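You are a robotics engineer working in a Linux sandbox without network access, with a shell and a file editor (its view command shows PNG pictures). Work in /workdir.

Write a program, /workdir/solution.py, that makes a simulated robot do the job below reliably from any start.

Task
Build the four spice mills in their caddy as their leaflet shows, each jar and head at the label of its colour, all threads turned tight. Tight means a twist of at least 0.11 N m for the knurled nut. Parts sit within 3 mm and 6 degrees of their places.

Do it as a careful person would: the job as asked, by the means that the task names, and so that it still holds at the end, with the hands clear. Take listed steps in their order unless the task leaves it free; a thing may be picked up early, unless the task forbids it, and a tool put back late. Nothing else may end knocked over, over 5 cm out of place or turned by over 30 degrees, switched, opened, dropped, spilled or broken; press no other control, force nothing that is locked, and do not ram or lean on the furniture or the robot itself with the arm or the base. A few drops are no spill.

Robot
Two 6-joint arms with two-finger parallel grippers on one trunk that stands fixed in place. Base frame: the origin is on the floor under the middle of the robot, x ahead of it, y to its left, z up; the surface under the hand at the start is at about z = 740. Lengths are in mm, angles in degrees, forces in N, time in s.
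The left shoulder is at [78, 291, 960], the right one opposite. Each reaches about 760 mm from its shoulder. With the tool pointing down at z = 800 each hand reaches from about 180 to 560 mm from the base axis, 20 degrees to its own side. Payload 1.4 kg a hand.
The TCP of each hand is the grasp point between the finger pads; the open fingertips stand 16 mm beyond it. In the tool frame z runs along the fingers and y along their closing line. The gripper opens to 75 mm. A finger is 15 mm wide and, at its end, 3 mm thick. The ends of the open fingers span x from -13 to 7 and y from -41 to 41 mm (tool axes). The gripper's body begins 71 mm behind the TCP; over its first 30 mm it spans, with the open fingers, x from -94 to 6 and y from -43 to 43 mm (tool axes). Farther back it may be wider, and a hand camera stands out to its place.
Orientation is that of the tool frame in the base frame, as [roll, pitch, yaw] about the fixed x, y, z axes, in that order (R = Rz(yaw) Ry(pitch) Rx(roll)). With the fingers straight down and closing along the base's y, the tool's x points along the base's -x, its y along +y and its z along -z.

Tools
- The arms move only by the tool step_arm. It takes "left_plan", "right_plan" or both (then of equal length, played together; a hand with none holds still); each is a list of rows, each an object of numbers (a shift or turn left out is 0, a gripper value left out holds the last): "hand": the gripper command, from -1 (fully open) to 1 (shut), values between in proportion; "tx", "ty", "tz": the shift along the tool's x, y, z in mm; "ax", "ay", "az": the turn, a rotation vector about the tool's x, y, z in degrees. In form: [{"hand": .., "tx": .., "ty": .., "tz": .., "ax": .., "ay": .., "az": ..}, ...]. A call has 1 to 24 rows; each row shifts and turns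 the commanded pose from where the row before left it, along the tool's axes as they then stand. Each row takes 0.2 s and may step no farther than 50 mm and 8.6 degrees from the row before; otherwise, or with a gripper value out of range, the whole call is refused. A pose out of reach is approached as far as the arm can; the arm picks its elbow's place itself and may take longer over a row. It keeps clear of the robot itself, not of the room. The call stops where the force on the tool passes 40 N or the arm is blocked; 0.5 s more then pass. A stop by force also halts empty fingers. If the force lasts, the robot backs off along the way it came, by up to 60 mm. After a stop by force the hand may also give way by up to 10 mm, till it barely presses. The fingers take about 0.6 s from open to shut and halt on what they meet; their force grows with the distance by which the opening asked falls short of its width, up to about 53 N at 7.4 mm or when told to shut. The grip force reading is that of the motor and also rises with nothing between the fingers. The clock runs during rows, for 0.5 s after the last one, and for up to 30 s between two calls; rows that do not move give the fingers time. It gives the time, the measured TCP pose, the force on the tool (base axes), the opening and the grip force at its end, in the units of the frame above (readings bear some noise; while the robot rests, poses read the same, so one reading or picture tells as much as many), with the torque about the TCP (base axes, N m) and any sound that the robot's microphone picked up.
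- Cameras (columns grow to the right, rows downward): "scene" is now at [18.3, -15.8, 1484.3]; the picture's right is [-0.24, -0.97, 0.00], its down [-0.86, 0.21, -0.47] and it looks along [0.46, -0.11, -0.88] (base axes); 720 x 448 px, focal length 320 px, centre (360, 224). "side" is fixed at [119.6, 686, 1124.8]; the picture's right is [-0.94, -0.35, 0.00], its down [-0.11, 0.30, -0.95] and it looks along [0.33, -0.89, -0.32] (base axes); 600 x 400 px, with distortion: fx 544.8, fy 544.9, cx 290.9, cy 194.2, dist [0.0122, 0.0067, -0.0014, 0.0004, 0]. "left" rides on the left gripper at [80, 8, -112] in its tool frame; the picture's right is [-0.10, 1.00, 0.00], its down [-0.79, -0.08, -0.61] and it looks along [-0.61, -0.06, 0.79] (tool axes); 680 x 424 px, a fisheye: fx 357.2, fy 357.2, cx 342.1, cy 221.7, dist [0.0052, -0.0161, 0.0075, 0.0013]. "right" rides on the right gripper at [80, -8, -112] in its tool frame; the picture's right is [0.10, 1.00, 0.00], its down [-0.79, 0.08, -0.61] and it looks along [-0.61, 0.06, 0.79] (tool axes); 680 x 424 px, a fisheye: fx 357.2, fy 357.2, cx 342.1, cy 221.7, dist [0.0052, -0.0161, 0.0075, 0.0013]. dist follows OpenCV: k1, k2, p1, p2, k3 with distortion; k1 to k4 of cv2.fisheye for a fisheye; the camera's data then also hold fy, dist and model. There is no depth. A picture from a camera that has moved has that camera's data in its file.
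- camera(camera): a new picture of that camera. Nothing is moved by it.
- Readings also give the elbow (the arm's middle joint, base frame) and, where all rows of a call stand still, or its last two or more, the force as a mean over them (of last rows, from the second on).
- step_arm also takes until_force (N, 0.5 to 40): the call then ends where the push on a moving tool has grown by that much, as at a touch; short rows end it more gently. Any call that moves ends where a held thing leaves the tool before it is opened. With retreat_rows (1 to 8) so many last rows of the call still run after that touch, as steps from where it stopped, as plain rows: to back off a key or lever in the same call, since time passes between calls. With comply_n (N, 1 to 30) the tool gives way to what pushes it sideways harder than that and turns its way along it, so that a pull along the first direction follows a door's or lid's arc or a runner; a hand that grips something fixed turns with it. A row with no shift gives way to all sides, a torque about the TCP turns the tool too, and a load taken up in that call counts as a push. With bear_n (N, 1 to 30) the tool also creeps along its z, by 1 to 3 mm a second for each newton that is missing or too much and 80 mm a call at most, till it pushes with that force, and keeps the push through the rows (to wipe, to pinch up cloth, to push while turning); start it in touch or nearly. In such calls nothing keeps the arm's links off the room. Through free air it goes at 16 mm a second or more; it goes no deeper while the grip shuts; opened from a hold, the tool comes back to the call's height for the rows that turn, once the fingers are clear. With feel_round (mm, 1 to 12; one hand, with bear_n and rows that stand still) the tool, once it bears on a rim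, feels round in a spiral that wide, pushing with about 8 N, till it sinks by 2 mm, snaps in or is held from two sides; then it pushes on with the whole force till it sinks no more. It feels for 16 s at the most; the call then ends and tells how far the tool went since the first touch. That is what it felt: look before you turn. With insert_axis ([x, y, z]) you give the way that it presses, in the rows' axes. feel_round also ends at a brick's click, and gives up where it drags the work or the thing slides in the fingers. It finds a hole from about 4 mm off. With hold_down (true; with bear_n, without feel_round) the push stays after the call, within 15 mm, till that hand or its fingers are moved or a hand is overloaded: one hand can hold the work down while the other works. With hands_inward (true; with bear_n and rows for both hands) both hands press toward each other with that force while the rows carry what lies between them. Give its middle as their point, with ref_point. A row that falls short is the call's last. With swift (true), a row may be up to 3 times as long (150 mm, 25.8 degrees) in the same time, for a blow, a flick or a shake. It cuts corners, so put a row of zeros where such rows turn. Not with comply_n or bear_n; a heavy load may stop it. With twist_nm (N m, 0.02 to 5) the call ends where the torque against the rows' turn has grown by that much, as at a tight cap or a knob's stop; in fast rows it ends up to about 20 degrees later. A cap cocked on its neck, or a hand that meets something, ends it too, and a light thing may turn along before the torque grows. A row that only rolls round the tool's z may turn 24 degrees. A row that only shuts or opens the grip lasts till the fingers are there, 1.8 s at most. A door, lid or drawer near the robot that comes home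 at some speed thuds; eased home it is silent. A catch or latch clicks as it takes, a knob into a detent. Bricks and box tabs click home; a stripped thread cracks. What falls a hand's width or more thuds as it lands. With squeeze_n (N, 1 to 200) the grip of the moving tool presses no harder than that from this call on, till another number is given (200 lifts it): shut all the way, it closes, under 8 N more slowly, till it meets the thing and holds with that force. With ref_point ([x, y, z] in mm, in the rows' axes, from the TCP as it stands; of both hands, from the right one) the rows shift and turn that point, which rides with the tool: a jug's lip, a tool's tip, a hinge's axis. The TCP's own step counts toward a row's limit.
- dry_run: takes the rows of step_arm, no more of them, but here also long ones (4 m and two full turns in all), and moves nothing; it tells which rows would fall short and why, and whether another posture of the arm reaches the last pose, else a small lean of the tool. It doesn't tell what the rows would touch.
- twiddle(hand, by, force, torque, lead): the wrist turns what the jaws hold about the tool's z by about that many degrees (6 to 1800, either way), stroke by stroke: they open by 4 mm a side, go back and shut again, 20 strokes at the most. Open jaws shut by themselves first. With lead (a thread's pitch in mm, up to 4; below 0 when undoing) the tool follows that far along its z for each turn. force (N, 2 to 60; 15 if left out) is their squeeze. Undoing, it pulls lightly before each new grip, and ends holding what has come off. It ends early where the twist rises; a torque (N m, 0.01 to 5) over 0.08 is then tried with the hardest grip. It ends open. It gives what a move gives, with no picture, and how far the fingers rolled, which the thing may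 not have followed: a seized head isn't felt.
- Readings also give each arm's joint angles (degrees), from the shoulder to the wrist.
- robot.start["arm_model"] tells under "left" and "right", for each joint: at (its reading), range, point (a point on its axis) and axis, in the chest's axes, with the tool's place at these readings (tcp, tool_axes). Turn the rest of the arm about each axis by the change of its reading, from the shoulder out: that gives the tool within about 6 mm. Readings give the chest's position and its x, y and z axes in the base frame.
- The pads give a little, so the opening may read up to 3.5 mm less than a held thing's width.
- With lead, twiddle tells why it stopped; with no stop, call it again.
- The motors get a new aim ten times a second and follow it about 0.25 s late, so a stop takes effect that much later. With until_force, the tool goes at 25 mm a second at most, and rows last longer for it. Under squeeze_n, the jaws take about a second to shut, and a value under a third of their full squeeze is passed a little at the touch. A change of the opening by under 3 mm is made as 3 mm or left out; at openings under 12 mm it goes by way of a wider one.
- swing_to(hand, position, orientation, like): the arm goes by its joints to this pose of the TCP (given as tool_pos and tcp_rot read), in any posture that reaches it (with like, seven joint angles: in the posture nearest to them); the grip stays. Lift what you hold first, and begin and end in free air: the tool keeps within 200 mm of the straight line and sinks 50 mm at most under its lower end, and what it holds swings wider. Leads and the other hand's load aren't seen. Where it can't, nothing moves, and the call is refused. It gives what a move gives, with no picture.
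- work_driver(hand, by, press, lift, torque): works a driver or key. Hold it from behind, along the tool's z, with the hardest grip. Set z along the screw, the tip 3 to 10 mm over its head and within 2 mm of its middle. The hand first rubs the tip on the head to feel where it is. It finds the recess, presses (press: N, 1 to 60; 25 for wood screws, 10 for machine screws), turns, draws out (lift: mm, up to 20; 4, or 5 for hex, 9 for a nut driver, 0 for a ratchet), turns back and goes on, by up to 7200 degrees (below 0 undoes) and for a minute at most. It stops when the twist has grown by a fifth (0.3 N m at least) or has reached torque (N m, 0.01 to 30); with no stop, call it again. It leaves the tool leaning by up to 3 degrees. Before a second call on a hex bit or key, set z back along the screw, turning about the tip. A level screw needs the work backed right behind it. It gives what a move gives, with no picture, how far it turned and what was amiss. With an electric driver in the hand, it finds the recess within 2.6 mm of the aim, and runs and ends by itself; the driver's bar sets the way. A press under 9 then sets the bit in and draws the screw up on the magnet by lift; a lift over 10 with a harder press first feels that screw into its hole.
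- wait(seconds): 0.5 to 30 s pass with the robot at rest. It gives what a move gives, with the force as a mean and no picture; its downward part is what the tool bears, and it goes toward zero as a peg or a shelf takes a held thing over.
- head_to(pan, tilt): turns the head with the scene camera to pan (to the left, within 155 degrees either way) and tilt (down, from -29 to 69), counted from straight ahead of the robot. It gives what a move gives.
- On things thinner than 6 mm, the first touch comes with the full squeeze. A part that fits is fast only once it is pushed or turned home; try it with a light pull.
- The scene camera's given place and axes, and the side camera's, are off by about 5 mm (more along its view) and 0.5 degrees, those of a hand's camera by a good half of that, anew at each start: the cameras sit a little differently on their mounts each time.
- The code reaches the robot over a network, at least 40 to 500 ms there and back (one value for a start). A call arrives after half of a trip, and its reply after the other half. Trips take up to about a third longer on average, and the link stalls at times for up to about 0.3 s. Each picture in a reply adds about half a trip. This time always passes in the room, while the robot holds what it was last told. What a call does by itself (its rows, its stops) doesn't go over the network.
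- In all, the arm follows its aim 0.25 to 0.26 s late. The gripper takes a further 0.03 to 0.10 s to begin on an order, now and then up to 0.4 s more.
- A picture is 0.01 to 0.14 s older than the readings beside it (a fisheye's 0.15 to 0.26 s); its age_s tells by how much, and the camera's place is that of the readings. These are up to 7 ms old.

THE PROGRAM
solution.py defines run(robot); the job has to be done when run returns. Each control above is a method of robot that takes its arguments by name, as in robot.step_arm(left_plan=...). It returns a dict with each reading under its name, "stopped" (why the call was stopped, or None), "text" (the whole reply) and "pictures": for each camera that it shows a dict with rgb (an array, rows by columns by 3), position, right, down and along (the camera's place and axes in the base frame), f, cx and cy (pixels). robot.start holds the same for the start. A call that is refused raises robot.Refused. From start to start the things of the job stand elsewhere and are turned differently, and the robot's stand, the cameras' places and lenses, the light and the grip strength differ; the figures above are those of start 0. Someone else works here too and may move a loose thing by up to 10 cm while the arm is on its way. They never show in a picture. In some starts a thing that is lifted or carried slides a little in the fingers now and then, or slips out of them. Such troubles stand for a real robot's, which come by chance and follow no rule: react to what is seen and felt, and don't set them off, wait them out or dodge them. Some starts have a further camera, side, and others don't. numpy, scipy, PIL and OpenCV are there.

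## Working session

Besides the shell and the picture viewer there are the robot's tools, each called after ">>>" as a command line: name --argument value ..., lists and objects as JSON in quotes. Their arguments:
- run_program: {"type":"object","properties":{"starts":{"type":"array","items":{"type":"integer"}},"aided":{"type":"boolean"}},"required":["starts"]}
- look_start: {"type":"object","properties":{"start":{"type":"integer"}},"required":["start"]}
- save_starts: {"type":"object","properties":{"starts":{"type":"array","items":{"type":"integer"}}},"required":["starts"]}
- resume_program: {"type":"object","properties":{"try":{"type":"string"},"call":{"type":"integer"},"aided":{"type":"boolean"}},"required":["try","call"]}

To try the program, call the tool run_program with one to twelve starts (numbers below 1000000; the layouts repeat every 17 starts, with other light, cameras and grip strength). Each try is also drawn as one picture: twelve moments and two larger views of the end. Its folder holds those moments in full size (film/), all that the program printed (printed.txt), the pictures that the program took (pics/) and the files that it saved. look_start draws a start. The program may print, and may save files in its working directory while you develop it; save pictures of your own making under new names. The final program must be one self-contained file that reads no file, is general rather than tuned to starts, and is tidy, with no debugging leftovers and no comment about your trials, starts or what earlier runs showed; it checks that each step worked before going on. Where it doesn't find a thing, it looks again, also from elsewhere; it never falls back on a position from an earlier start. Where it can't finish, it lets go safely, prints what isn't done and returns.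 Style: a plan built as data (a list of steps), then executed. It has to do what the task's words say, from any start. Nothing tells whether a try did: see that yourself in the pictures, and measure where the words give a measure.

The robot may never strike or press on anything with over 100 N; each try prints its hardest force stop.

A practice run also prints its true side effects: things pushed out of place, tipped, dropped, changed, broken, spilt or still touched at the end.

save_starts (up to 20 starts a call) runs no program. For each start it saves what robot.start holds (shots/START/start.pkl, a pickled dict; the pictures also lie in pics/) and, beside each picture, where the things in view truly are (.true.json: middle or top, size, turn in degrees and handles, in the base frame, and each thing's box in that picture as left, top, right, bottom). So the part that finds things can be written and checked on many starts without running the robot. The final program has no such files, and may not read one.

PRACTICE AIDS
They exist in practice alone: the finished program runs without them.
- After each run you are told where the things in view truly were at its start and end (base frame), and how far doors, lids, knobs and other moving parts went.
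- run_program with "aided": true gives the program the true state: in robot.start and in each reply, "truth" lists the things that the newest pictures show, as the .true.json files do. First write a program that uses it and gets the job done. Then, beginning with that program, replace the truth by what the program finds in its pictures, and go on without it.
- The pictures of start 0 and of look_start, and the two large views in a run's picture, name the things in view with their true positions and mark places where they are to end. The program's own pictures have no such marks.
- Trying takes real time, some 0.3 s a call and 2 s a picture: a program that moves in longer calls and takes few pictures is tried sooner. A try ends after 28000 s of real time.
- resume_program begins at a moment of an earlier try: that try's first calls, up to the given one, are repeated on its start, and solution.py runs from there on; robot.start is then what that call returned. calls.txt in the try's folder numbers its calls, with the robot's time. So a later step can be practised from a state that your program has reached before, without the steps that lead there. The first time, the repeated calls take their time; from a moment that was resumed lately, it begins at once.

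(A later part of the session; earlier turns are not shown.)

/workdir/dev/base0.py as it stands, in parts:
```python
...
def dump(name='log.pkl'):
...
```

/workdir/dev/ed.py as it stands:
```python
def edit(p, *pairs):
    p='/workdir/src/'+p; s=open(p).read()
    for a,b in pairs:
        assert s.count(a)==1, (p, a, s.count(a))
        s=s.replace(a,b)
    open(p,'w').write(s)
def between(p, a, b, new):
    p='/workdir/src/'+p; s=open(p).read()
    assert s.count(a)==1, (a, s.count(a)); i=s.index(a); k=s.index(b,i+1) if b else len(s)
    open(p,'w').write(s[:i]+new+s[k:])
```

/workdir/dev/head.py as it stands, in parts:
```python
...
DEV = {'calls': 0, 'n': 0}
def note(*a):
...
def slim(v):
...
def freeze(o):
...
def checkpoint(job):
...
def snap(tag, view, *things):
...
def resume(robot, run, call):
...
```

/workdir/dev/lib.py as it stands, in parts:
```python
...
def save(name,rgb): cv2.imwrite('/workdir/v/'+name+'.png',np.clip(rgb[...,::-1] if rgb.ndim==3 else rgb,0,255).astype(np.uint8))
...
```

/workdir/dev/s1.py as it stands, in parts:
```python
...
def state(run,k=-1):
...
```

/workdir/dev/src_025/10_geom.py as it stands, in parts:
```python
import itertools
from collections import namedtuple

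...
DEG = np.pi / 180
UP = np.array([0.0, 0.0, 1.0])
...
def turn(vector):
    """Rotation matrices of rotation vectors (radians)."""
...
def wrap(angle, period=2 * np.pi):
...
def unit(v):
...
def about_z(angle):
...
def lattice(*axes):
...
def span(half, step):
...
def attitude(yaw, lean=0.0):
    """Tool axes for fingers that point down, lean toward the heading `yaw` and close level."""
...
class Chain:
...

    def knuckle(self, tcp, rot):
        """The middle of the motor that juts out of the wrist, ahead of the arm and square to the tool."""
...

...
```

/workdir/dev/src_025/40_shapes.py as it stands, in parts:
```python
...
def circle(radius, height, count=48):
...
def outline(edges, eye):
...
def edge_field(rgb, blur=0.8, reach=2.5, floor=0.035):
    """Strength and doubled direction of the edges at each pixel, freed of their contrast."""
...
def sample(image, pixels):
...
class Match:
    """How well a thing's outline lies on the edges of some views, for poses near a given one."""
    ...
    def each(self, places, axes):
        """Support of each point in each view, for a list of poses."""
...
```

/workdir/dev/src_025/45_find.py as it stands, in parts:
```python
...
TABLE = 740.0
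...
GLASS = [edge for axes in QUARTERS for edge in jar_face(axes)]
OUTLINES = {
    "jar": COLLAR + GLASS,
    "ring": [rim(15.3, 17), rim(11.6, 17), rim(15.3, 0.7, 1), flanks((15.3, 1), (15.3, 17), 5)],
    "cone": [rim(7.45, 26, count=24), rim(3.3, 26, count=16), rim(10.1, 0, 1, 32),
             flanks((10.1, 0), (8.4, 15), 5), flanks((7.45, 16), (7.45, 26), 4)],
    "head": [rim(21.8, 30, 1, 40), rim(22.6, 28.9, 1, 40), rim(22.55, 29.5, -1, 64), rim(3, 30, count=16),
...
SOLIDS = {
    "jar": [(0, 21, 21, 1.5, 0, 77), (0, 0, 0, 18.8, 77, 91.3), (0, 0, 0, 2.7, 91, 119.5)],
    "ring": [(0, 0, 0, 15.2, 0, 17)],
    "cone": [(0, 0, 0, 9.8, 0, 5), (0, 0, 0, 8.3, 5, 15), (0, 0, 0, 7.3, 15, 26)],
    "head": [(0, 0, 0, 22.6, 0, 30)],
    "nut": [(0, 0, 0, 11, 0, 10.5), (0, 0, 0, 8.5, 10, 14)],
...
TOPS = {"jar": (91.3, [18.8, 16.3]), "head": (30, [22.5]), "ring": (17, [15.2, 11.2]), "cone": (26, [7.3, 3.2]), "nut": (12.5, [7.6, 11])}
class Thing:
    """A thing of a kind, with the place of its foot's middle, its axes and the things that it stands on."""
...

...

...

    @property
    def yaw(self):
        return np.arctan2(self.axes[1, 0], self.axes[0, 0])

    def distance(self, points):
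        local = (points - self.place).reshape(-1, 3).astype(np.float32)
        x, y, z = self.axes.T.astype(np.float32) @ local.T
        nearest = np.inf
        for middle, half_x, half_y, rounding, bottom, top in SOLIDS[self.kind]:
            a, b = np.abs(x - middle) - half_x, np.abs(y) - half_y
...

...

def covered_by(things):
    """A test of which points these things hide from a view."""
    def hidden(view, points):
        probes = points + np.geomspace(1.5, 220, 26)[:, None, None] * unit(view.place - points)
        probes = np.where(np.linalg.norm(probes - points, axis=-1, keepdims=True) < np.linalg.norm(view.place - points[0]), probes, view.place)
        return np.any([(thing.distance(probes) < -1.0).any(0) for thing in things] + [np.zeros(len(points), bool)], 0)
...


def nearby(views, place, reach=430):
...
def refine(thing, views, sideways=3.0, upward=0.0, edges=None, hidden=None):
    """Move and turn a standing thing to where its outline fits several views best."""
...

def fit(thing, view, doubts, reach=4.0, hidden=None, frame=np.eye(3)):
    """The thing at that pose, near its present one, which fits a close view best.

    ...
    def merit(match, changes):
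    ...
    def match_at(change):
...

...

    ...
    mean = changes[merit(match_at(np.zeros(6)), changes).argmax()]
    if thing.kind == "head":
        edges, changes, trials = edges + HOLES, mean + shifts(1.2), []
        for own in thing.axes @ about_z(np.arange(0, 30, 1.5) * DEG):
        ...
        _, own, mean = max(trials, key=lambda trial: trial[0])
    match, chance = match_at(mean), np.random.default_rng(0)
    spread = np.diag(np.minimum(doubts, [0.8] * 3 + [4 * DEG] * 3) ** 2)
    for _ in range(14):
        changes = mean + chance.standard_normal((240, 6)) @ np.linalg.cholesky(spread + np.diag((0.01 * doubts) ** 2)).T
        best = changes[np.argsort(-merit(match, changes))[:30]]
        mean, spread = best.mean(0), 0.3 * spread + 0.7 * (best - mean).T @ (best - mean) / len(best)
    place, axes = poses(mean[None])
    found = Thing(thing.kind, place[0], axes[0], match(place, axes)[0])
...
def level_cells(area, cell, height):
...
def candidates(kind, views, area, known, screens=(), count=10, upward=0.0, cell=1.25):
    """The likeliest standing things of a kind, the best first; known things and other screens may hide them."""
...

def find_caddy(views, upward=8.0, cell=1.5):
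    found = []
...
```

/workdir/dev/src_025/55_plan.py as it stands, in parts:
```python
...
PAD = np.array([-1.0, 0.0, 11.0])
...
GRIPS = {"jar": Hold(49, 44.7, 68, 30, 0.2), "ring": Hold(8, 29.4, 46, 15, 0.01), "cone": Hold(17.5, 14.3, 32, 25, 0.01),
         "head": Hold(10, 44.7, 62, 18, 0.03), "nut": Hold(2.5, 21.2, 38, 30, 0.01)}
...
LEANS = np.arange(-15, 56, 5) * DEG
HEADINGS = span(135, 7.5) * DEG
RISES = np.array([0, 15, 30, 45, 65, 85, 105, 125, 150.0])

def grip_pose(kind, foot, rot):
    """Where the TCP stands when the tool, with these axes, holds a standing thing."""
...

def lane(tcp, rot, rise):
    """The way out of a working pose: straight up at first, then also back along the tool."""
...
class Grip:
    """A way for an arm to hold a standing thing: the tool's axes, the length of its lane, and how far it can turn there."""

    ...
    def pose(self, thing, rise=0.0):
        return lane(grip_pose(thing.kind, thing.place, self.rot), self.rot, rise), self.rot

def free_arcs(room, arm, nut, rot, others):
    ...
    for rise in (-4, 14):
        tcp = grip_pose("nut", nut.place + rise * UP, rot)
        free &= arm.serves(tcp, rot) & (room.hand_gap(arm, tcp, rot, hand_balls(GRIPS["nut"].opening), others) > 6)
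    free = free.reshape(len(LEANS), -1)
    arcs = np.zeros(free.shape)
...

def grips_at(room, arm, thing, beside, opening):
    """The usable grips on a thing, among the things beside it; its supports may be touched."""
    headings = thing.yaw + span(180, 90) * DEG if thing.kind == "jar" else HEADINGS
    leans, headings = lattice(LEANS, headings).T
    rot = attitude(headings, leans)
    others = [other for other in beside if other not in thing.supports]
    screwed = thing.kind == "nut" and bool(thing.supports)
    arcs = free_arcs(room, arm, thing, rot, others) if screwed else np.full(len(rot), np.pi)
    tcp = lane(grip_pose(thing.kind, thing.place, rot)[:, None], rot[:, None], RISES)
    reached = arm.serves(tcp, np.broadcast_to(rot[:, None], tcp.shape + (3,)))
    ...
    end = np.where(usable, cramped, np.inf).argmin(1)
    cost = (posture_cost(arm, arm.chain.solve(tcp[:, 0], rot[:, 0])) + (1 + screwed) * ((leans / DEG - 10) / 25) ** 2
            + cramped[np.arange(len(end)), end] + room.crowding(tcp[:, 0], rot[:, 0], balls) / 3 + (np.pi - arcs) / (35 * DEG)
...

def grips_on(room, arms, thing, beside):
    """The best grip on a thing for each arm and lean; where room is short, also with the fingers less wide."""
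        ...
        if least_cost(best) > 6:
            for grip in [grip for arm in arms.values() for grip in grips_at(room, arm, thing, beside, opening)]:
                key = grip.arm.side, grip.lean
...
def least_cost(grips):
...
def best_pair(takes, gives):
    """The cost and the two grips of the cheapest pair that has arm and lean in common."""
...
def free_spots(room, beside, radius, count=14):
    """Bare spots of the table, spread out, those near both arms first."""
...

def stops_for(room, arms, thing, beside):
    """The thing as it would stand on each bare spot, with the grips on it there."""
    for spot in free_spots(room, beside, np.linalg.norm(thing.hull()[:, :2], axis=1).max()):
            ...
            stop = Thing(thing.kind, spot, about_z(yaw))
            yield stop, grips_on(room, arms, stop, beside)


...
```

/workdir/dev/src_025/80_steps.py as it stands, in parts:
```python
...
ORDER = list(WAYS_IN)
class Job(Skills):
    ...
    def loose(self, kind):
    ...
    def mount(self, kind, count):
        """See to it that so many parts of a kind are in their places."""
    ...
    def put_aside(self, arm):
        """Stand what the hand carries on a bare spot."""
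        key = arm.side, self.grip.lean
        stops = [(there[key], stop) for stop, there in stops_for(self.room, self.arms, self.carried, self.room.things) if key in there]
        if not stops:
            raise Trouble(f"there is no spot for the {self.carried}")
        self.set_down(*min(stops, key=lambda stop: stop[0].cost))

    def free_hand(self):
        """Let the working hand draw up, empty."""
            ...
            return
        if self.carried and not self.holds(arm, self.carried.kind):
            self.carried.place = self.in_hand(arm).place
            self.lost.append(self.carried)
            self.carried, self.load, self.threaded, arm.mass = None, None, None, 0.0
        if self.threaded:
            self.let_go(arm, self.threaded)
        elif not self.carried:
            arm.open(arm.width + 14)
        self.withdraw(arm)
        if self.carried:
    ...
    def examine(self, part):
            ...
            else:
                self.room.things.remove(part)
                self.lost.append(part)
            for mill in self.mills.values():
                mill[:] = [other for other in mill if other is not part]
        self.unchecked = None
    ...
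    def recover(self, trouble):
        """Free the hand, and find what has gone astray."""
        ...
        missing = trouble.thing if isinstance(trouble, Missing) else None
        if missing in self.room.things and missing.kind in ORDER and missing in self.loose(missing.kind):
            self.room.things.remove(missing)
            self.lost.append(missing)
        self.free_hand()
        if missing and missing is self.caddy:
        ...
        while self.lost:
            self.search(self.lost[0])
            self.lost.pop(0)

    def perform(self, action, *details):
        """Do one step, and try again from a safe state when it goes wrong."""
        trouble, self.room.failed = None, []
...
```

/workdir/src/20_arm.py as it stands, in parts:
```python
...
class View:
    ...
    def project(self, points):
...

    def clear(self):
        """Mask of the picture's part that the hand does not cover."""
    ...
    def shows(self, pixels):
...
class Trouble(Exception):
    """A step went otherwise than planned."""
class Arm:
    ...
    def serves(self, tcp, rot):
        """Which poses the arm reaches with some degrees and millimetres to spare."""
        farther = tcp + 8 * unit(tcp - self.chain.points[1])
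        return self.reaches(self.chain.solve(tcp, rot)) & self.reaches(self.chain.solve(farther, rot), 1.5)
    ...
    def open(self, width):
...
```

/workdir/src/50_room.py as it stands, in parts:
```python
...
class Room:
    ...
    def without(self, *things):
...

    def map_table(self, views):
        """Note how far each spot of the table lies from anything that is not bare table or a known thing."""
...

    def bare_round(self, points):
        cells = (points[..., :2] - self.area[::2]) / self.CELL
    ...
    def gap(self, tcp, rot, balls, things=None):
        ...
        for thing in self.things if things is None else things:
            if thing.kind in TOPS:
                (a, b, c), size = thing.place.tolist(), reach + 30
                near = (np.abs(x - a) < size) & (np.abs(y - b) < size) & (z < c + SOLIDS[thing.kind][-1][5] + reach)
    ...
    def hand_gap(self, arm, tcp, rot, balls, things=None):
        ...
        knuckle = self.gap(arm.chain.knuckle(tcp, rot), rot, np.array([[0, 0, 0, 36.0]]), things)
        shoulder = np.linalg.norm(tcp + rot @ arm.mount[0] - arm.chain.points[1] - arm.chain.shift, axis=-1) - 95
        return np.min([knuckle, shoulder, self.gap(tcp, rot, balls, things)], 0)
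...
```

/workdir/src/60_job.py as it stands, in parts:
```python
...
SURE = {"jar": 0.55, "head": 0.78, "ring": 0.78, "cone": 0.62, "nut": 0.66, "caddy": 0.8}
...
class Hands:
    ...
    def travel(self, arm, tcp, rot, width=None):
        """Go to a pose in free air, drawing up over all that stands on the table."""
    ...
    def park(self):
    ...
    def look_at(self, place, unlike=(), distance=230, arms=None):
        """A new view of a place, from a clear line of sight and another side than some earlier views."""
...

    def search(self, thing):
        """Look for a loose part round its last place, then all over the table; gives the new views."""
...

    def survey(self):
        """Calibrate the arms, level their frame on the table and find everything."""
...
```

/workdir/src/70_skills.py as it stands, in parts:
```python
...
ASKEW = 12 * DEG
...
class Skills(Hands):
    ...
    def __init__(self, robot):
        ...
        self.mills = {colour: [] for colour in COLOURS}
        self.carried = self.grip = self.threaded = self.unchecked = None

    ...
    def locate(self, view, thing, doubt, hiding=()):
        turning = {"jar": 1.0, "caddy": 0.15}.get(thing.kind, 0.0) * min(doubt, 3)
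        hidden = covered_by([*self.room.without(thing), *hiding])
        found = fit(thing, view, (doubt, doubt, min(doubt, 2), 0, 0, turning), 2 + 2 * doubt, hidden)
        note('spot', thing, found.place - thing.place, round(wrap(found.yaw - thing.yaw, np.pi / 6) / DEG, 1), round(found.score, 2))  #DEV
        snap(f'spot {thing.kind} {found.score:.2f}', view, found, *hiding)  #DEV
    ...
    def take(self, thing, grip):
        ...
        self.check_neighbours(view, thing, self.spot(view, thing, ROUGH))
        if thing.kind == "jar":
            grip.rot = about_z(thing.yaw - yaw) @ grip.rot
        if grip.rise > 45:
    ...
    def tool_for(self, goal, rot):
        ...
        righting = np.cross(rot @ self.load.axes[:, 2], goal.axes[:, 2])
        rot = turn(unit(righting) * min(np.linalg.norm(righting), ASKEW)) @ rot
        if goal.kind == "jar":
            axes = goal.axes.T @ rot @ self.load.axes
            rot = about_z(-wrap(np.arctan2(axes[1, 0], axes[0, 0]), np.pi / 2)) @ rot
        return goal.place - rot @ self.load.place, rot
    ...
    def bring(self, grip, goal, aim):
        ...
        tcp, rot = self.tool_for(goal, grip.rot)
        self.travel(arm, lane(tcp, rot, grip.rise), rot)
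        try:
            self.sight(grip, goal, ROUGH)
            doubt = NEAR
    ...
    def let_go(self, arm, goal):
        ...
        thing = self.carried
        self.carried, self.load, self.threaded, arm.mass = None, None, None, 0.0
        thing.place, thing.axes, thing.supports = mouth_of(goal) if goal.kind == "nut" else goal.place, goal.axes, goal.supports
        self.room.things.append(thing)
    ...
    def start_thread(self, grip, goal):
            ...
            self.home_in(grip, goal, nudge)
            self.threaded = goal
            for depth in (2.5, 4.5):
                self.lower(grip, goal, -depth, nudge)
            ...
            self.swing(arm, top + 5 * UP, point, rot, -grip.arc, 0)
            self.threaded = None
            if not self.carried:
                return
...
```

```bash
cd /workdir/dev && python - <<'E'
from ed import *
edit('10_geom.py',
('''    def knuckle(self, tcp, rot):''','''    def shoulder(self):
        return self.tilt @ self.points[1] + self.shift

    def knuckle(self, tcp, rot):'''))
edit('20_arm.py',('unit(tcp - self.chain.points[1])','unit(tcp - self.chain.shoulder())'))
edit('45_find.py',
('''    @property
    def yaw(self):
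        return np.arctan2(self.axes[1, 0], self.axes[0, 0])
''','''    @property
    def lying(self):
        return self.axes[2, 2] < 0.7

    @property
    def yaw(self):
        x, y, _ = self.axes[:, 2 if self.lying else 0]
        return np.arctan2(y, x)
'''),
('''def covered_by(things):''','''def laid(kind, middle, heading, slope=0.0):
    """A thing that lies on the table at a place, with its top toward a heading and raised by a slope."""
    _, half, _, rounding, _, length = SOLIDS[kind][0]
    axes = about_z(heading) @ turn([0, np.pi / 2 - slope, 0])
    foot = middle - axes[:, 2] * TOPS[kind][0] / 2
    foot[2] = TABLE + (half + rounding) * np.cos(slope) + length * max(-np.sin(slope), 0)
    return Thing(kind, foot, axes)


def covered_by(things):'''),
('''def fit(thing, view,''','''def climb(merit, mean, spread, floor):
    """The change of a pose, near a first guess, that has the greatest merit; by ever closer random trials."""
    chance, spread = np.random.default_rng(0), np.diag(spread ** 2)
    for _ in range(14):
        changes = mean + chance.standard_normal((240, 6)) @ np.linalg.cholesky(spread + np.diag(floor ** 2)).T
        best = changes[np.argsort(-merit(changes))[:30]]
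        mean, spread = best.mean(0), 0.3 * spread + 0.7 * (best - mean).T @ (best - mean) / len(best)
    return mean


def fit(thing, view,'''),
('''    if thing.kind == "head":
        edges, changes''','''    if thing.kind == "head" and not thing.lying:
        edges, changes'''),
('''    match, chance = match_at(mean), np.random.default_rng(0)
    spread = np.diag(np.minimum(doubts, [0.8] * 3 + [4 * DEG] * 3) ** 2)
    for _ in range(14):
        changes = mean + chance.standard_normal((240, 6)) @ np.linalg.cholesky(spread + np.diag((0.01 * doubts) ** 2)).T
        best = changes[np.argsort(-merit(match, changes))[:30]]
        mean, spread = best.mean(0), 0.3 * spread + 0.7 * (best - mean).T @ (best - mean) / len(best)
''','''    match = match_at(mean)
    mean = climb(lambda changes: merit(match, changes), mean, np.minimum(doubts, [0.8] * 3 + [4 * DEG] * 3), 0.01 * doubts)
'''))
edit('50_room.py',
('''np.linalg.norm(tcp + rot @ arm.mount[0] - arm.chain.points[1] - arm.chain.shift, axis=-1) - 95''','''np.linalg.norm(tcp + rot @ arm.mount[0] - arm.chain.shoulder(), axis=-1) - 85'''),
('''            if thing.kind in TOPS:
                (a, b, c)''','''            if thing.kind in TOPS and not thing.lying:
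                (a, b, c)'''))
between('50_room.py','    def map_table(self, views):','    def bare_round(','''    def bare(self, views):
        """Which cells of the table look bare or lie by a known thing, and how many of the views show each."""
        cells = level_cells(self.area, self.CELL, TABLE)
        apart = np.min([thing.distance(cells + 5 * UP) for thing in self.things if thing.kind in TOPS], 0)
        votes, count, hidden = 0, 0, covered_by([thing for thing in self.things if thing.kind in ("caddy", *TOPS)])
        for view in views:
            pixels = view.project(cells)
            seen = view.shows(pixels)
            seen[seen] = ~hidden(view, cells[seen])
            logs = np.log(sample(cv2.blur(view.rgb, (3, 3)), pixels) + 8.0)
            tint, bare = logs[..., 2] - logs[..., 0], seen & (apart > 8) & (apart < 20)
            if bare.sum() > 30:
                usual = np.median(tint[bare])
                votes, count = votes + (seen & (np.abs(tint - usual) < max(0.5 * abs(usual), 0.08))), count + seen
        known = np.min([thing.distance(cells + 5 * UP) for thing in self.things], 0) < 12
        return (votes > 0.35 * count) | known, count

    def map_table(self, views):
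        """Note how far each spot of the table lies from anything that is not bare table or a known thing."""
        self.free = ndimage.distance_transform_edt(self.bare(views)[0]) * self.CELL

    def strays(self, views):
        """The places where something unknown now covers table that was bare, the largest first."""
        bare, count = self.bare(views)
        labels, total = ndimage.label(~bare & (count > 1) & (self.free > self.CELL), np.ones((3, 3)))
        patches = [level_cells(self.area, self.CELL, TABLE)[labels == k + 1] for k in range(total)]
        return [patch.mean(0) for patch in sorted(patches, key=len, reverse=True) if len(patch) > 3]

''')
edit('45_find.py',('''np.linalg.norm(view.place - points[0]), probes''','''np.linalg.norm(view.place - points, axis=-1, keepdims=True), probes'''))
edit('55_plan.py',
('''HEADINGS = span(135''','''TIPPED = np.r_[np.arange(-110, -29, 10), np.arange(30, 111, 10)] * DEG
HEADINGS = span(135'''),
('''        return lane(grip_pose(thing.kind, thing.place, self.rot), self.rot, rise), self.rot''','''        return lane(grip_pose(thing, self.rot), self.rot, rise), self.rot'''),
('''    """A way for an arm to hold a standing thing: the tool's axes, the length of its lane, and how far it can turn there."""''',
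 '''    """A way for an arm to hold a thing: the lean from its axis, the tool's axes, the lane's length, the room to turn."""'''),
('''tcp = grip_pose("nut", nut.place + rise * UP, rot)''','''tcp = grip_pose(nut, rot) + rise * UP'''),
('''    free = free.reshape(len(LEANS), -1)''','''    free = free.reshape(-1, len(HEADINGS))'''),
('''def grips_at(room, arm, thing, beside, opening):''','''def grips_at(room, arm, thing, beside, leans, opening):'''),
('''    headings = thing.yaw + span(180, 90) * DEG if thing.kind == "jar" else HEADINGS
    leans, headings = lattice(LEANS, headings).T
    rot = attitude(headings, leans)
''','''    if thing.lying:
        headings, slants = np.pi * (leans < 0), leans - np.sign(leans) * np.pi / 2
        rot = thing.axes @ attitude(headings, leans)
    else:
        leans, headings = lattice(leans, thing.yaw + span(180, 90) * DEG if thing.kind == "jar" else HEADINGS).T
        rot, slants = attitude(headings, leans), leans
'''),
('''lane(grip_pose(thing.kind, thing.place, rot)[:, None]''','''lane(grip_pose(thing, rot)[:, None]'''),
('''((leans / DEG - 10) / 25) ** 2''','''((slants[kept] / DEG - 10) / 25) ** 2'''),
('''def grips_on(room, arms, thing, beside):''','''def grips_on(room, arms, thing, beside, leans=LEANS):'''),
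('''grips_at(room, arm, thing, beside, opening)]''','''grips_at(room, arm, thing, beside, leans, opening)]'''),
('''def stops_for(room, arms, thing, beside):
    """The thing as it would stand on each bare spot, with the grips on it there."""''','''def stops_for(room, arms, thing, beside, leans=LEANS):
    """The thing as it would stand on each bare spot, with the grips on it there."""'''),
('''            yield stop, grips_on(room, arms, stop, beside)
''','''            yield stop, grips_on(room, arms, stop, beside, leans)


def plan_righting(room, arms, thing):
    """The next leg of a lying thing: to a spot where it stands, or else to one where it lies better for that."""
    beside = room.without(thing)
    takes = grips_on(room, arms, thing, beside, TIPPED)
    legs = [(*best_pair(takes, there), stop) for stop, there in stops_for(room, arms, thing, beside, TIPPED[np.abs(TIPPED) < 1.3])]
    for spot in free_spots(room, beside, max(TOPS[thing.kind][0] / 2, 23)):
        for stop in [laid(thing.kind, spot, heading) for heading in np.arange(90, 271, 30) * DEG]:
            there = grips_on(room, arms, stop, beside, TIPPED)
            cost, take, put = best_pair(takes, there)
            legs.append((cost + 12 + least_cost({key: there[key] for key in there if abs(key[1]) < 1}), take, put, stop))
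    _, take, put, stop = min(legs, key=lambda leg: leg[0], default=[None] * 4)
    if take is None:
        raise Trouble(f"no arm can pick up the fallen {thing}")
    return take, put, stop
'''))
between('55_plan.py','def grip_pose(kind, foot, rot):','def lane(','''def grip_pose(thing, rot):
    """Where the TCP stands when the tool, with these axes, holds a thing with its fingertips off the table."""
    hold, axis = GRIPS[thing.kind], thing.axes[:, 2]
    tips = rot @ (np.array([[4.5, 0, 16], [-10, 0, 16]]) - PAD).T
    along, lift = hold.height - (axis @ tips).min(-1), np.maximum(2.5 - hold.width / 2 - (UP @ tips).min(-1), 0)
    return thing.place + along[..., None] * axis + lift[..., None] * (UP - axis) - rot @ PAD


''')
edit('70_skills.py',
('''        turning = {"jar": 1.0, "caddy": 0.15}.get(thing.kind, 0.0) * min(doubt, 3)
        hidden = covered_by([*self.room.without(thing), *hiding])
        found = fit(thing, view, (doubt, doubt, min(doubt, 2), 0, 0, turning), 2 + 2 * doubt, hidden)
''','''        turning = {"jar": 1.0, "caddy": 0.15}.get(thing.kind, 2.0 * thing.lying) * min(doubt, 3)
        hidden = covered_by([*self.room.without(thing), *hiding] + [thing] * int(thing.lying))
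        found = fit(thing, view, (doubt, doubt, min(doubt, 2), 0, 0, turning), 2 + 2 * doubt, hidden)
'''),
('''        if thing.kind == "jar":
            grip.rot = about_z''','''        if thing.kind == "jar" or thing.lying:
            grip.rot = about_z'''),
('''min(np.linalg.norm(righting), ASKEW)) @ rot''','''min(np.linalg.norm(righting), ASKEW if goal.supports else 3 * ASKEW)) @ rot'''),
('''rot = about_z(-wrap(np.arctan2(axes[1, 0], axes[0, 0]), np.pi / 2)) @ rot''','''rot = turn(-wrap(np.arctan2(axes[1, 0], axes[0, 0]), np.pi / 2) * goal.axes[:, 2]) @ rot'''),
('''self.carried = self.grip = self.threaded = self.unchecked = None''','''self.carried = self.grip = self.over = self.threaded = self.unchecked = None'''),
('''        self.travel(arm, lane(tcp, rot, grip.rise), rot)
        try:''','''        self.travel(arm, lane(tcp, rot, grip.rise), rot)
        self.over = goal
        try:'''),
('''        self.carried, self.load, self.threaded, arm.mass = None, None, None, 0.0
        thing.place''','''        self.carried, self.load, self.over, self.threaded, arm.mass = None, None, None, None, 0.0
        thing.place'''),
('''            self.threaded = goal
''','''            self.threaded = True
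'''),
)
edit('70_skills.py',('''self.carried = self.grip = self.over = self.threaded = self.unchecked = None''','''self.carried = self.grip = self.over = self.unchecked = None
        self.threaded = False'''),
('''self.carried, self.load, self.over, self.threaded, arm.mass = None, None, None, None, 0.0''','''self.carried, self.load, self.over, self.threaded, arm.mass = None, None, None, False, 0.0'''),
('''            self.threaded = None
''','''            self.threaded = False
'''))
edit('80_steps.py',
('''        key = arm.side, self.grip.lean
        stops = [(there[key], stop) for stop, there in stops_for(self.room, self.arms, self.carried, self.room.things) if key in there]
''','''        key = arm.side, self.grip.lean
        stops = stops_for(self.room, self.arms, self.carried, self.room.things, [self.grip.lean])
        stops = [(there[key], stop) for stop, there in stops if key in there]
'''),
('''        if self.carried and not self.holds(arm, self.carried.kind):
            self.carried.place = self.in_hand(arm).place
            self.lost.append(self.carried)
            self.carried, self.load, self.threaded, arm.mass = None, None, None, 0.0
        if self.threaded:
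            self.let_go(arm, self.threaded)
        elif not self.carried:
            arm.open(arm.width + 14)
''','''        part = self.carried
        if part is None:
            arm.open(arm.width + 14)
        elif self.threaded or not self.holds(arm, part.kind):
            seated = self.over is not None and self.over.supports
            self.let_go(arm, self.over if seated else Thing(part.kind, np.r_[self.in_hand(arm).place[:2], TABLE]))
            self.lost += [] if seated else [part]
        self.over = None
'''),
('''            else:
                self.room.things.remove(part)
                self.lost.append(part)
''','''            else:
                part.place[2], part.supports = TABLE, ()
                self.lost.append(part)
'''),
('''        if missing in self.room.things and missing.kind in ORDER and missing in self.loose(missing.kind):
            self.room.things.remove(missing)
            self.lost.append(missing)
''','''        if missing in self.room.things and missing.kind in ORDER and missing in self.loose(missing.kind):
            self.lost.append(missing)
'''),
('''            self.search(self.lost[0])
            self.lost.pop(0)
''','''            self.search(self.lost[0])
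            self.lost.pop(0)
        for part in [part for kind in ORDER for part in self.loose(kind)]:
            self.stand_up(part)
'''),
('''    def free_hand(self):''','''    def stand_up(self, part):
        """Stand a part on the table again if it has fallen over."""
        for _ in range(3):
            if part.lying:
                take, put, stop = plan_righting(self.room, self.arms, part)
                note('RIGHT', part, part.place, round(part.yaw / DEG), take.arm.side, 'lean', round(take.lean / DEG), round(take.cost, 1), round(put.cost, 1), stop.place, stop.lying, round(stop.yaw / DEG))  #DEV
                self.take(part, take)
                self.set_down(put, stop)
        if part.lying:
            raise Trouble(f"the {part} could not be stood up")

    def free_hand(self):'''))
E
cat s2.py; cat > ../dev/m_lie.py <<'E'


def run(robot):
    job = resume(robot, *RESUME); job.over = None
    job.free_hand()
    thing, views = job.lost[0], []
    for place in lattice(thing.place[0] + np.array([-40, 40]), thing.place[1] + np.array([-50, 50]), [TABLE]):
        views += job.look_at(place, nearby(views, place, 300), 280)
    job.room.things.remove(thing)
    S = job.room.strays(views); print(S)
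    for place in S[:1] * 3:
        views += job.look_at(place + 15 * UP, nearby(views, place, 260), 200)
    open('views.pkl', 'wb').write(freeze([slim(v) for v in views])); checkpoint(job)
E
cd ..; MAIN=dev/m_lie.py ./build.sh 025_start41 291
```

```text
from s1 import *
from multiprocessing import Pool
def upgrade(j,run=None):
    for a in j.arms.values(): a.friction,a.mass=np.ones(6),0.0
    parts=[t for t in j.room.things if t.kind in TOPS]; L=[t for t in j.room.things if t.kind=='leaflet']
    j.room.things=j.room.things[:1]; f=f'/workdir/runs/{run}/points.pkl'
    j.room.furnish(j.caddy,pickle.load(open(f,'rb')) if os.path.exists(f) else np.zeros((0,3)))
    if not os.path.exists(f): j.room.things+=L
    j.room.things+=parts
    old=j.room.free; C=level_cells(j.room.area,5.,TABLE); j.room.free=ndimage.map_coordinates(old,np.moveaxis((C[...,:2]-[200,-620])/5,-1,0),order=1,mode='nearest')
    j.room.failed=[]; j.grip=j.carried=j.threaded=j.unchecked=None
    return j
def f(run):
    j=upgrade(state(run),run); V=views(run); DEV['stdout']=False; out=[]
    globals()['note']=lambda kind,l: out.append(f"{kind} {[s for _,s,_ in l]}")
    j.take_stock(V); return run[9:]+' '+' '.join(out)
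if __name__=='__main__':
    R=[r.split('/')[-2] for r in sorted(glob.glob('/workdir/runs/011_start*/points.pkl'))]
    import lib
    for run in R:
        j=upgrade(state(run),run); V=views(run); out=[]
        lib.note=lambda kind,l: out.append(f"{kind} {' '.join(f'{s:.2f}' for _,s,_ in l[2:6])} |")
        j.take_stock(V); print(run[9:],*out,flush=True)
```

>>> resume_program --try "025_start41" --call 291

```text
start 41: the program ran to its end; ended at 644 s after 17 calls; force stops 0; side effects: none; picture: runs/030_start41/film.png
truly, at the start (base frame, mm): sea salt mill jar middle [295.0, 196.0, 800.0], turned -137.0 degrees; grinding ring middle [377.0, -160.0, 748.0], turned -5.0 degrees; grinding cone middle [530.0, 168.0, 753.0], turned 139.0 degrees; blue mill head middle [613.0, -415.0, 755.0], turned -100.0 degrees; pink salt mill jar middle [528.0, 102.0, 800.0], turned -168.0 degrees; grinding ring middle [459.0, 102.0, 748.0], turned 60.0 degrees; grinding cone middle [290.0, -176.0, 753.0], turned -180.0 degrees; red mill head middle [276.0, -356.0, 755.0], turned -8.0 degrees; pepper mill jar middle [635.0, 143.0, 800.0], turned -9.0 degrees; grinding ring middle [338.0, -305.0, 748.0], turned -172.0 degrees; grinding cone middle [541.0, -134.0, 753.0], turned 103.0 degrees; black mill head middle [321.0, -437.0, 755.0], turned 112.0 degrees; dill seed mill jar middle [369.0, 104.0, 800.0], turned 120.0 degrees; grinding ring middle [380.0, -253.0, 748.0], turned 93.0 degrees; grinding cone middle [306.0, -236.0, 753.0], turned 22.0 degrees; green mill head middle [436.0, -352.0, 755.0], turned -50.0 degrees
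truly, at the end (base frame, mm): sea salt mill jar middle [474.0, -9.0, 812.0], turned -90.0 degrees; grinding ring middle [377.0, -160.0, 748.0], turned -5.0 degrees; grinding cone middle [530.0, 168.0, 753.0], turned 139.0 degrees; blue mill head middle [613.0, -415.0, 755.0], turned -100.0 degrees; pink salt mill jar middle [474.0, -87.0, 812.0], turned -180.0 degrees; grinding ring middle [459.0, 102.0, 748.0], turned 60.0 degrees; grinding cone middle [290.0, -176.0, 753.0], turned -180.0 degrees; red mill head middle [276.0, -356.0, 755.0], turned -8.0 degrees; pepper mill jar middle [406.0, -27.0, 771.0], turned 0.0 degrees; grinding ring middle [338.0, -305.0, 748.0], turned -172.0 degrees; grinding cone middle [294.0, 113.0, 753.0], turned 135.0 degrees; black mill head middle [321.0, -437.0, 755.0], turned 112.0 degrees; dill seed mill jar middle [474.0, -243.0, 812.0], turned 90.0 degrees; grinding ring middle [380.0, -253.0, 748.0], turned 93.0 degrees; grinding cone middle [306.0, -236.0, 753.0], turned 22.0 degrees; green mill head middle [436.0, -352.0, 755.0], turned -50.0 degrees
[array([386.33, -49.19, 740.  ]), array([433.33, 298.42, 740.  ]), array([330.53, 295.58, 740.  ]), array([ 533.96, -167.46,  740.  ]), array([531.75, 290.  , 740.  ]), array([373.25, 325.75, 740.  ])]
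```

```bash
cd /workdir/dev && python - <<'E'
from ed import *
edit('45_find.py',
('''def find_caddy(views,''','''def find_lying(kind, views, place, known):
    """The thing of a kind, lying on its side near a place, that fits some views best."""
    def best_near(thing, views, spread):
        match = Match(OUTLINES[kind], views, thing.place, thing.axes, covered_by([*known, thing]))
        middle = TOPS[kind][0] / 2 * UP

        def poses(changes):
            axes = thing.axes @ turn(changes[:, 3:] * [1, 1, kind == "jar"])
            return thing.place + changes[:, :3] + (thing.axes - axes) @ middle, axes
        place, axes = poses(climb(lambda changes: match(*poses(changes)), np.zeros(6), spread, 0.02 * spread)[None])
        found = Thing(kind, place[0], axes[0], match(place, axes)[0])
        found.seen = len(match.terms)
        return found

    known = [thing for thing in known if thing.distance(place) < 200]
    soft, trials = [view.softened() for view in views], []
    shifts = lattice(span(0.4 * TOPS[kind][0] + 6, 2.5), span(0.4 * TOPS[kind][0] + 6, 2.5), [0])
    for heading, slope in lattice(np.arange(0, 360, 10), [-10, 0, 10, 20] if kind == "jar" else [-6 * (kind == "cone")]) * DEG:
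        thing = laid(kind, place, heading, slope)
        scores = Match(OUTLINES[kind], soft, thing.place, thing.axes, covered_by([*known, thing]))(thing.place + shifts, thing.axes)
        trials.append(Thing(kind, thing.place + shifts[scores.argmax()], thing.axes, scores.max()))
    spread = np.array([2, 2, 2, 4 * DEG, 4 * DEG, 6 * DEG])
    trials = sorted(trials, key=lambda thing: -thing.score)[:8]
    DEV['trials'] = trials  #DEV
    trials = [best_near(best_near(thing, soft, spread), views, 0.4 * spread) for thing in trials]
    DEV['fine'] = trials  #DEV
    return max(trials, key=lambda thing: thing.score)


def find_caddy(views,'''))
edit('10_geom.py',
('import itertools\n','import copy\nimport itertools\n'),
('''    def clear(self):''','''    def softened(self):
        """The same view with broader edges, for a rough search."""
        view = copy.copy(self)
        view.field = edge_field(self.rgb, 2.5, 8.0, 0.015)
        return view

    def clear(self):'''))
E
cat > ly.py <<'E'
from s1 import *
def show(V,t,name='a'):
    I=[]
    for v in V:
        pts,_=outline(OUTLINES[t.kind],(v.place-t.place)@t.axes); W=t.place+pts@t.axes.T; W=W[~covered_by([t])(v,W)]; u=v.project(W)
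        c=u.mean(0); r=max(50,np.ptp(u,axis=0).max()*.75); s=165/r; M=np.array([[-s,0,165+s*c[0]],[0,-s,165+s*c[1]]])
        im=cv2.warpAffine((255*(v.rgb/255.)**.7).astype(np.uint8),M,(330,330),flags=cv2.INTER_CUBIC)
        for p in u@M[:,:2].T+M[:,2]: cv2.circle(im,(int(p[0]*16),int(p[1]*16)),12,(255,255,0),-1,cv2.LINE_AA,4)
        I.append(im)
    while len(I)%4: I.append(I[0]*0)
    save(name,np.vstack([np.hstack(I[k:k+4]) for k in range(0,len(I),4)]))
if __name__=='__main__':
    run,kind=sys.argv[1:3]; j=state(run); V=views(run); t0=time.time(); S=j.room.strays(V); print(np.array(S),time.time()-t0)
    for p in S[:int(sys.argv[3])][::-1]:
        t0=time.time(); t=find_lying(kind,nearby(V,p,330),p,j.room.things)
        print(p,f'{time.time()-t0:.0f}s',t.place,t.axes[:,2],t.axes[2,1].round(2),round(t.score,2),t.seen)
        print([(round(a.yaw/DEG),round(a.score,2),round(b.yaw/DEG),round(b.score,2)) for a,b in zip(DEV['trials'],DEV['fine'])])
    show(V,t); pickle.dump(freeze(t),open('/tmp/lying.pkl','wb'))
E
python ly.py 030_start41 jar 2
```

```text
[[ 385.48  -48.76  740.  ]
 [ 650.3   141.98  740.  ]
 [ 539.81  293.25  740.  ]
 [ 436.8   297.64  740.  ]
 [ 329.82  295.59  740.  ]
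 [ 533.36 -172.89  740.  ]
 [ 658.91 -374.84  740.  ]
 [ 480.12  323.88  740.  ]
 [ 481.17  109.08  740.  ]
 [ 393.25 -280.5   740.  ]
 [ 537.   -254.25  740.  ]
 [ 584.5   329.5   740.  ]] 0.9422614574432373
[650.3  141.98 740.  ] 0s [566.7   93.14 780.22] [ 0.96  0.13 -0.23] -0.08 0.0 0
[(0, 0.0, 8, 0.0), (0, 0.0, 7, 0.0), (0, 0.0, 7, 0.0), (0, 0.0, 8, 0.0), (10, 0.0, 18, 0.0), (10, 0.0, 17, 0.0), (10, 0.0, 17, 0.0), (10, 0.0, 18, 0.0)]Traceback (most recent call last):
  File "<stdin>", line 33, in <module>
  File "/workdir/dev/ed.py", line 4, in edit
    assert s.count(a)==1, (p, a, s.count(a))
           ^^^^^^^^^^^^^
AssertionError: ('/workdir/src/10_geom.py', '    def clear(self):', 0)
Traceback (most recent call last):
  File "/workdir/dev/ly.py", line 15, in <module>
    t0=time.time(); t=find_lying(kind,nearby(V,p,330),p,j.room.things)
                      ~~~~~~~~~~^^^^^^^^^^^^^^^^^^^^^^^^^^^^^^^^^^^^^^
  File "/workdir/src/45_find.py", line 268, in find_lying
    soft, trials = [view.softened() for view in views], []
                    ^^^^^^^^^^^^^
AttributeError: 'View' object has no attribute 'softened'
```

View /workdir/v/a.png

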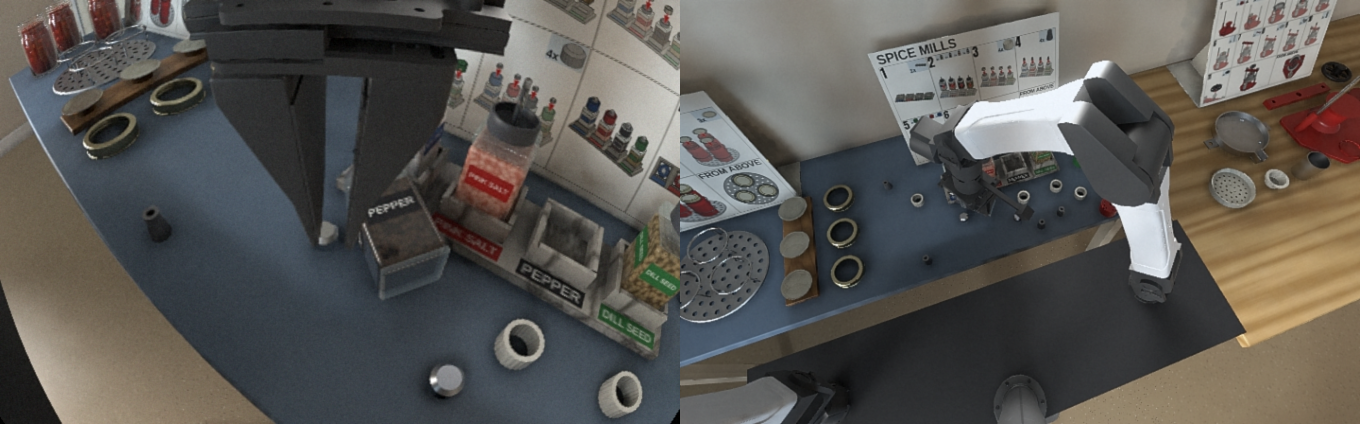

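```bash
cd /workdir/dev && python - <<'E'
from ed import *
edit('10_geom.py',('import itertools\n','import copy\nimport itertools\n'))
edit('20_arm.py',('''    def clear(self):''','''    def softened(self):
        """The same view with broader edges, for a rough search."""
        view = copy.copy(self)
        view.field = edge_field(self.rgb, 2.5, 8.0, 0.015)
        return view

    def clear(self):'''))
E
python ly.py 030_start41 jar 1 | tail -2
```

```text
[385.48 -48.76 740.  ] 26s [359.56 -82.61 766.09] [0.59 0.8  0.1 ] -0.1 0.9 5
[(-120, 0.7, -123, 0.56), (50, 0.66, 53, 0.9), (-130, 0.65, -126, 0.84), (0, 0.62, 0, 0.47), (-120, 0.59, -126, 0.84), (-110, 0.59, -116, 0.53), (-130, 0.58, -126, 0.84), (40, 0.58, 54, 0.89)]
```

View /workdir/v/a.png

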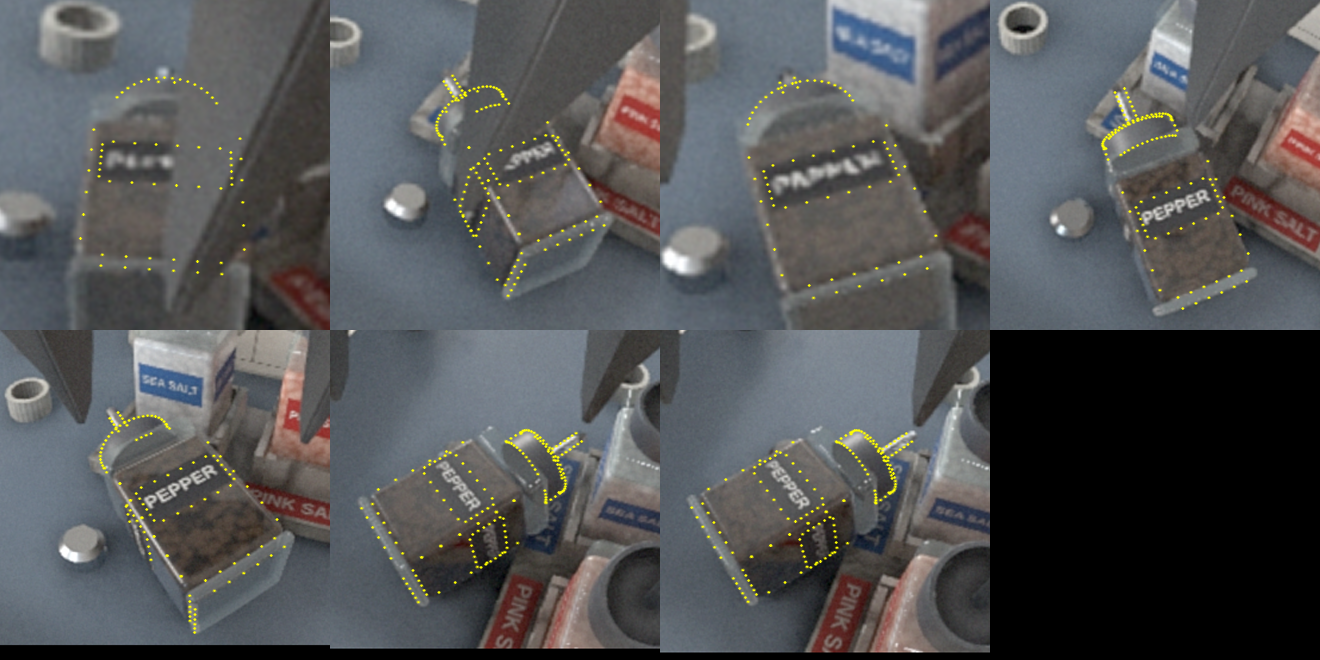

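```bash
cd /workdir/dev && cat > ly2.py <<'E'
from ly import *
j=state('030_start41'); V=views('030_start41'); p=j.room.strays(V)[0]
t=find_lying('jar',nearby(V,p,330),p,j.room.things)
for b in DEV['fine']:
    h=covered_by([*j.room.things,b])
    print(round(b.yaw/DEG),b.place,[(round(m(b.place[None],b.axes)[0],2),m.count) for m in [Match(e,V,b.place,b.axes,h) for e in (OUTLINES['jar'],COLLAR,GLASS)]])
t.colour='black'; j.room.things.append(t); open('/tmp/j_lying.pkl','wb').write(freeze(j))
t0=time.time(); G=grips_on(j.room,j.arms,t,j.room.without(t),TIPPED); print([(k[0],round(k[1]/DEG),round(g.cost,1),g.opening,g.rise) for k,g in G.items()])
take,put,stop=plan_righting(j.room,j.arms,t); print(time.time()-t0,take.arm.side,take.lean/DEG,take.cost,put.cost,stop.place,stop.lying,stop.yaw/DEG)
E
python ly2.py
```

```text
-123 [417.43  -7.63 759.37] [(0.52, 1308), (0.59, 929), (0.36, 379)]
53 [359.56 -82.61 766.09] [(0.9, 796), (0.71, 291), (1.06, 443)]
-126 [416.24  -2.91 772.48] [(0.73, 1323), (0.82, 927), (0.53, 396)]
0 [343.77 -38.98 762.9 ] [(0.44, 913), (0.79, 384), (0.19, 542)]
-126 [416.25  -2.91 772.49] [(0.73, 1323), (0.82, 927), (0.53, 396)]
-116 [407.89  -1.65 769.24] [(0.5, 1344), (0.57, 896), (0.36, 448)]
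-126 [416.24  -2.91 772.47] [(0.73, 1323), (0.82, 927), (0.53, 396)]
54 [359.89 -82.8  766.04] [(0.9, 793), (0.74, 290), (1.04, 439)]
[('left', -110, 2.8, 68, 85.0), ('left', -100, 1.9, 68, 85.0), ('left', -90, 1.5, 68, 85.0), ('left', -80, 1.4, 68, 105.0), ('left', -70, 1.9, 68, 105.0), ('left', -60, 3.7, 68, 125.0), ('left', 90, 7.0, 68, 85.0), ('left', 100, 3.4, 68, 85.0), ('left', 110, 2.0, 68, 85.0), ('right', 90, 5.9, 68, 85.0), ('right', 100, 2.1, 68, 85.0), ('right', 110, 0.4, 68, 85.0)]
0.7462422847747803 left -59.99999999999999 3.6518800287221307 9.784167638673303 [354.5   65.75 740.  ] False -29.999999999999996
```

```bash
cd /workdir/dev && python - <<'E'
from ed import *
edit('45_find.py',
('''        match = Match(OUTLINES[kind], views, thing.place, thing.axes, covered_by([*known, thing]))
        middle''','''        match = Match(edges, views, thing.place, thing.axes, covered_by([*known, thing]))
        middle'''),
('''    known = [thing for thing in known if thing.distance(place) < 200]
''','''    edges, known = OUTLINES[kind] + GLASS * (kind == "jar"), [thing for thing in known if thing.distance(place) < 200]
'''),
('''scores = Match(OUTLINES[kind], soft,''','''scores = Match(edges, soft,'''))
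edit('50_room.py',
('''    def bare(self, views):''','''    def bare(self, views, things):'''),
('''        apart = np.min([thing.distance(cells + 5 * UP) for thing in self.things if thing.kind in TOPS], 0)
        votes, count, hidden = 0, 0, covered_by([thing for thing in self.things if thing.kind in ("caddy", *TOPS)])
''','''        solid = [thing for thing in things if thing.kind in ("caddy", *TOPS)]
        apart = np.min([thing.distance(cells + 5 * UP) for thing in solid], 0)
        votes, count, hidden = 0, np.zeros(apart.shape), covered_by(solid)
'''),
('''for thing in self.things], 0) < 12''','''for thing in things], 0) < 12'''),
('''self.bare(views)[0]) * self.CELL''','''self.bare(views, self.things)[0]) * self.CELL'''),
('''    def strays(self, views):
        """The places where something unknown now covers table that was bare, the largest first."""
        bare, count = self.bare(views)
''','''    def strays(self, views, known):
        """The places where something unknown now covers table that was bare."""
        bare, count = self.bare(views, known)
'''),
('''        return [patch.mean(0) for patch in sorted(patches, key=len, reverse=True) if len(patch) > 3]''','''        return [patch.mean(0) for patch in patches if len(patch) > 3]'''))
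between('60_job.py','    def search(self, thing):','    def survey(self):','''    def guesses(self, thing, views):
        """Where a part may be, by some views and by closer ones that are added to them: standing, or else fallen over."""
        known = self.room.without(thing)
        for found in candidates(thing.kind, views, self.room.area, known, count=6)[:3]:
            views += self.look_at(found.place, nearby(views, found.place, 300))
            yield refine(found, nearby(views, found.place), hidden=covered_by(known))
        if self.room.free is not None:
            for place in sorted(self.room.strays(views, known), key=lambda place: np.linalg.norm(place - thing.place))[:3]:
                for _ in range(3):
                    views += self.look_at(place + 15 * UP, nearby(views, place, 280), 200)
                yield find_lying(thing.kind, nearby(views, place, 330), place, known)

    def search(self, thing):
        """Look for a loose part round its last place, then all over the table; gives the new views."""
        views, (front, back, right, left) = [], self.room.area
        near = lattice(thing.place[0] + np.array([-40, 40]), thing.place[1] + np.array([-50, 50]), [TABLE])
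        for places in (near, lattice(np.linspace(front + 70, back - 90, 3), np.linspace(right + 60, left - 60, 6), [TABLE])):
            for place in places:
                views += self.look_at(place, nearby(views, place, 300), 280)
            for found in self.guesses(thing, views):
                note('candidate', found, found.place, found.axes[:, 2], round(found.score, 2), found.seen)  #DEV
                snap(f'candidate {found.kind} {found.score:.2f}', views[-1], found)  #DEV
                if found.score > max(SURE[thing.kind], 0.75 * found.lying) and found.seen > 1:
                    thing.place, thing.axes = found.place, found.axes
                    self.room.things = [*self.room.without(thing), thing]
                    return views
        raise Trouble(f"the {thing} cannot be found")

''')
E
cat > m_lie.py <<'E'


def run(robot):
    job = resume(robot, *RESUME); job.over = None; job.threaded = False
    job.room.things = [t for t in job.room.things if t.kind != 'wall']
    job.room.things += [Thing("wall", job.caddy.place + job.caddy.axes @ [x, y, 0], job.caddy.axes @ about_z(yaw * DEG)) for x, y, yaw in job.room.WALLS]
    try: job.recover(Trouble('x'))
    except Trouble as t: print(t); checkpoint(job); job.recover(t)
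    checkpoint(job)
    job.perform(*PLAN[job.step]); checkpoint(job); job.park(); checkpoint(job)
E
cd ..; MAIN=dev/m_lie.py ./build.sh 025_start41 291
```

```text
(no output)
```

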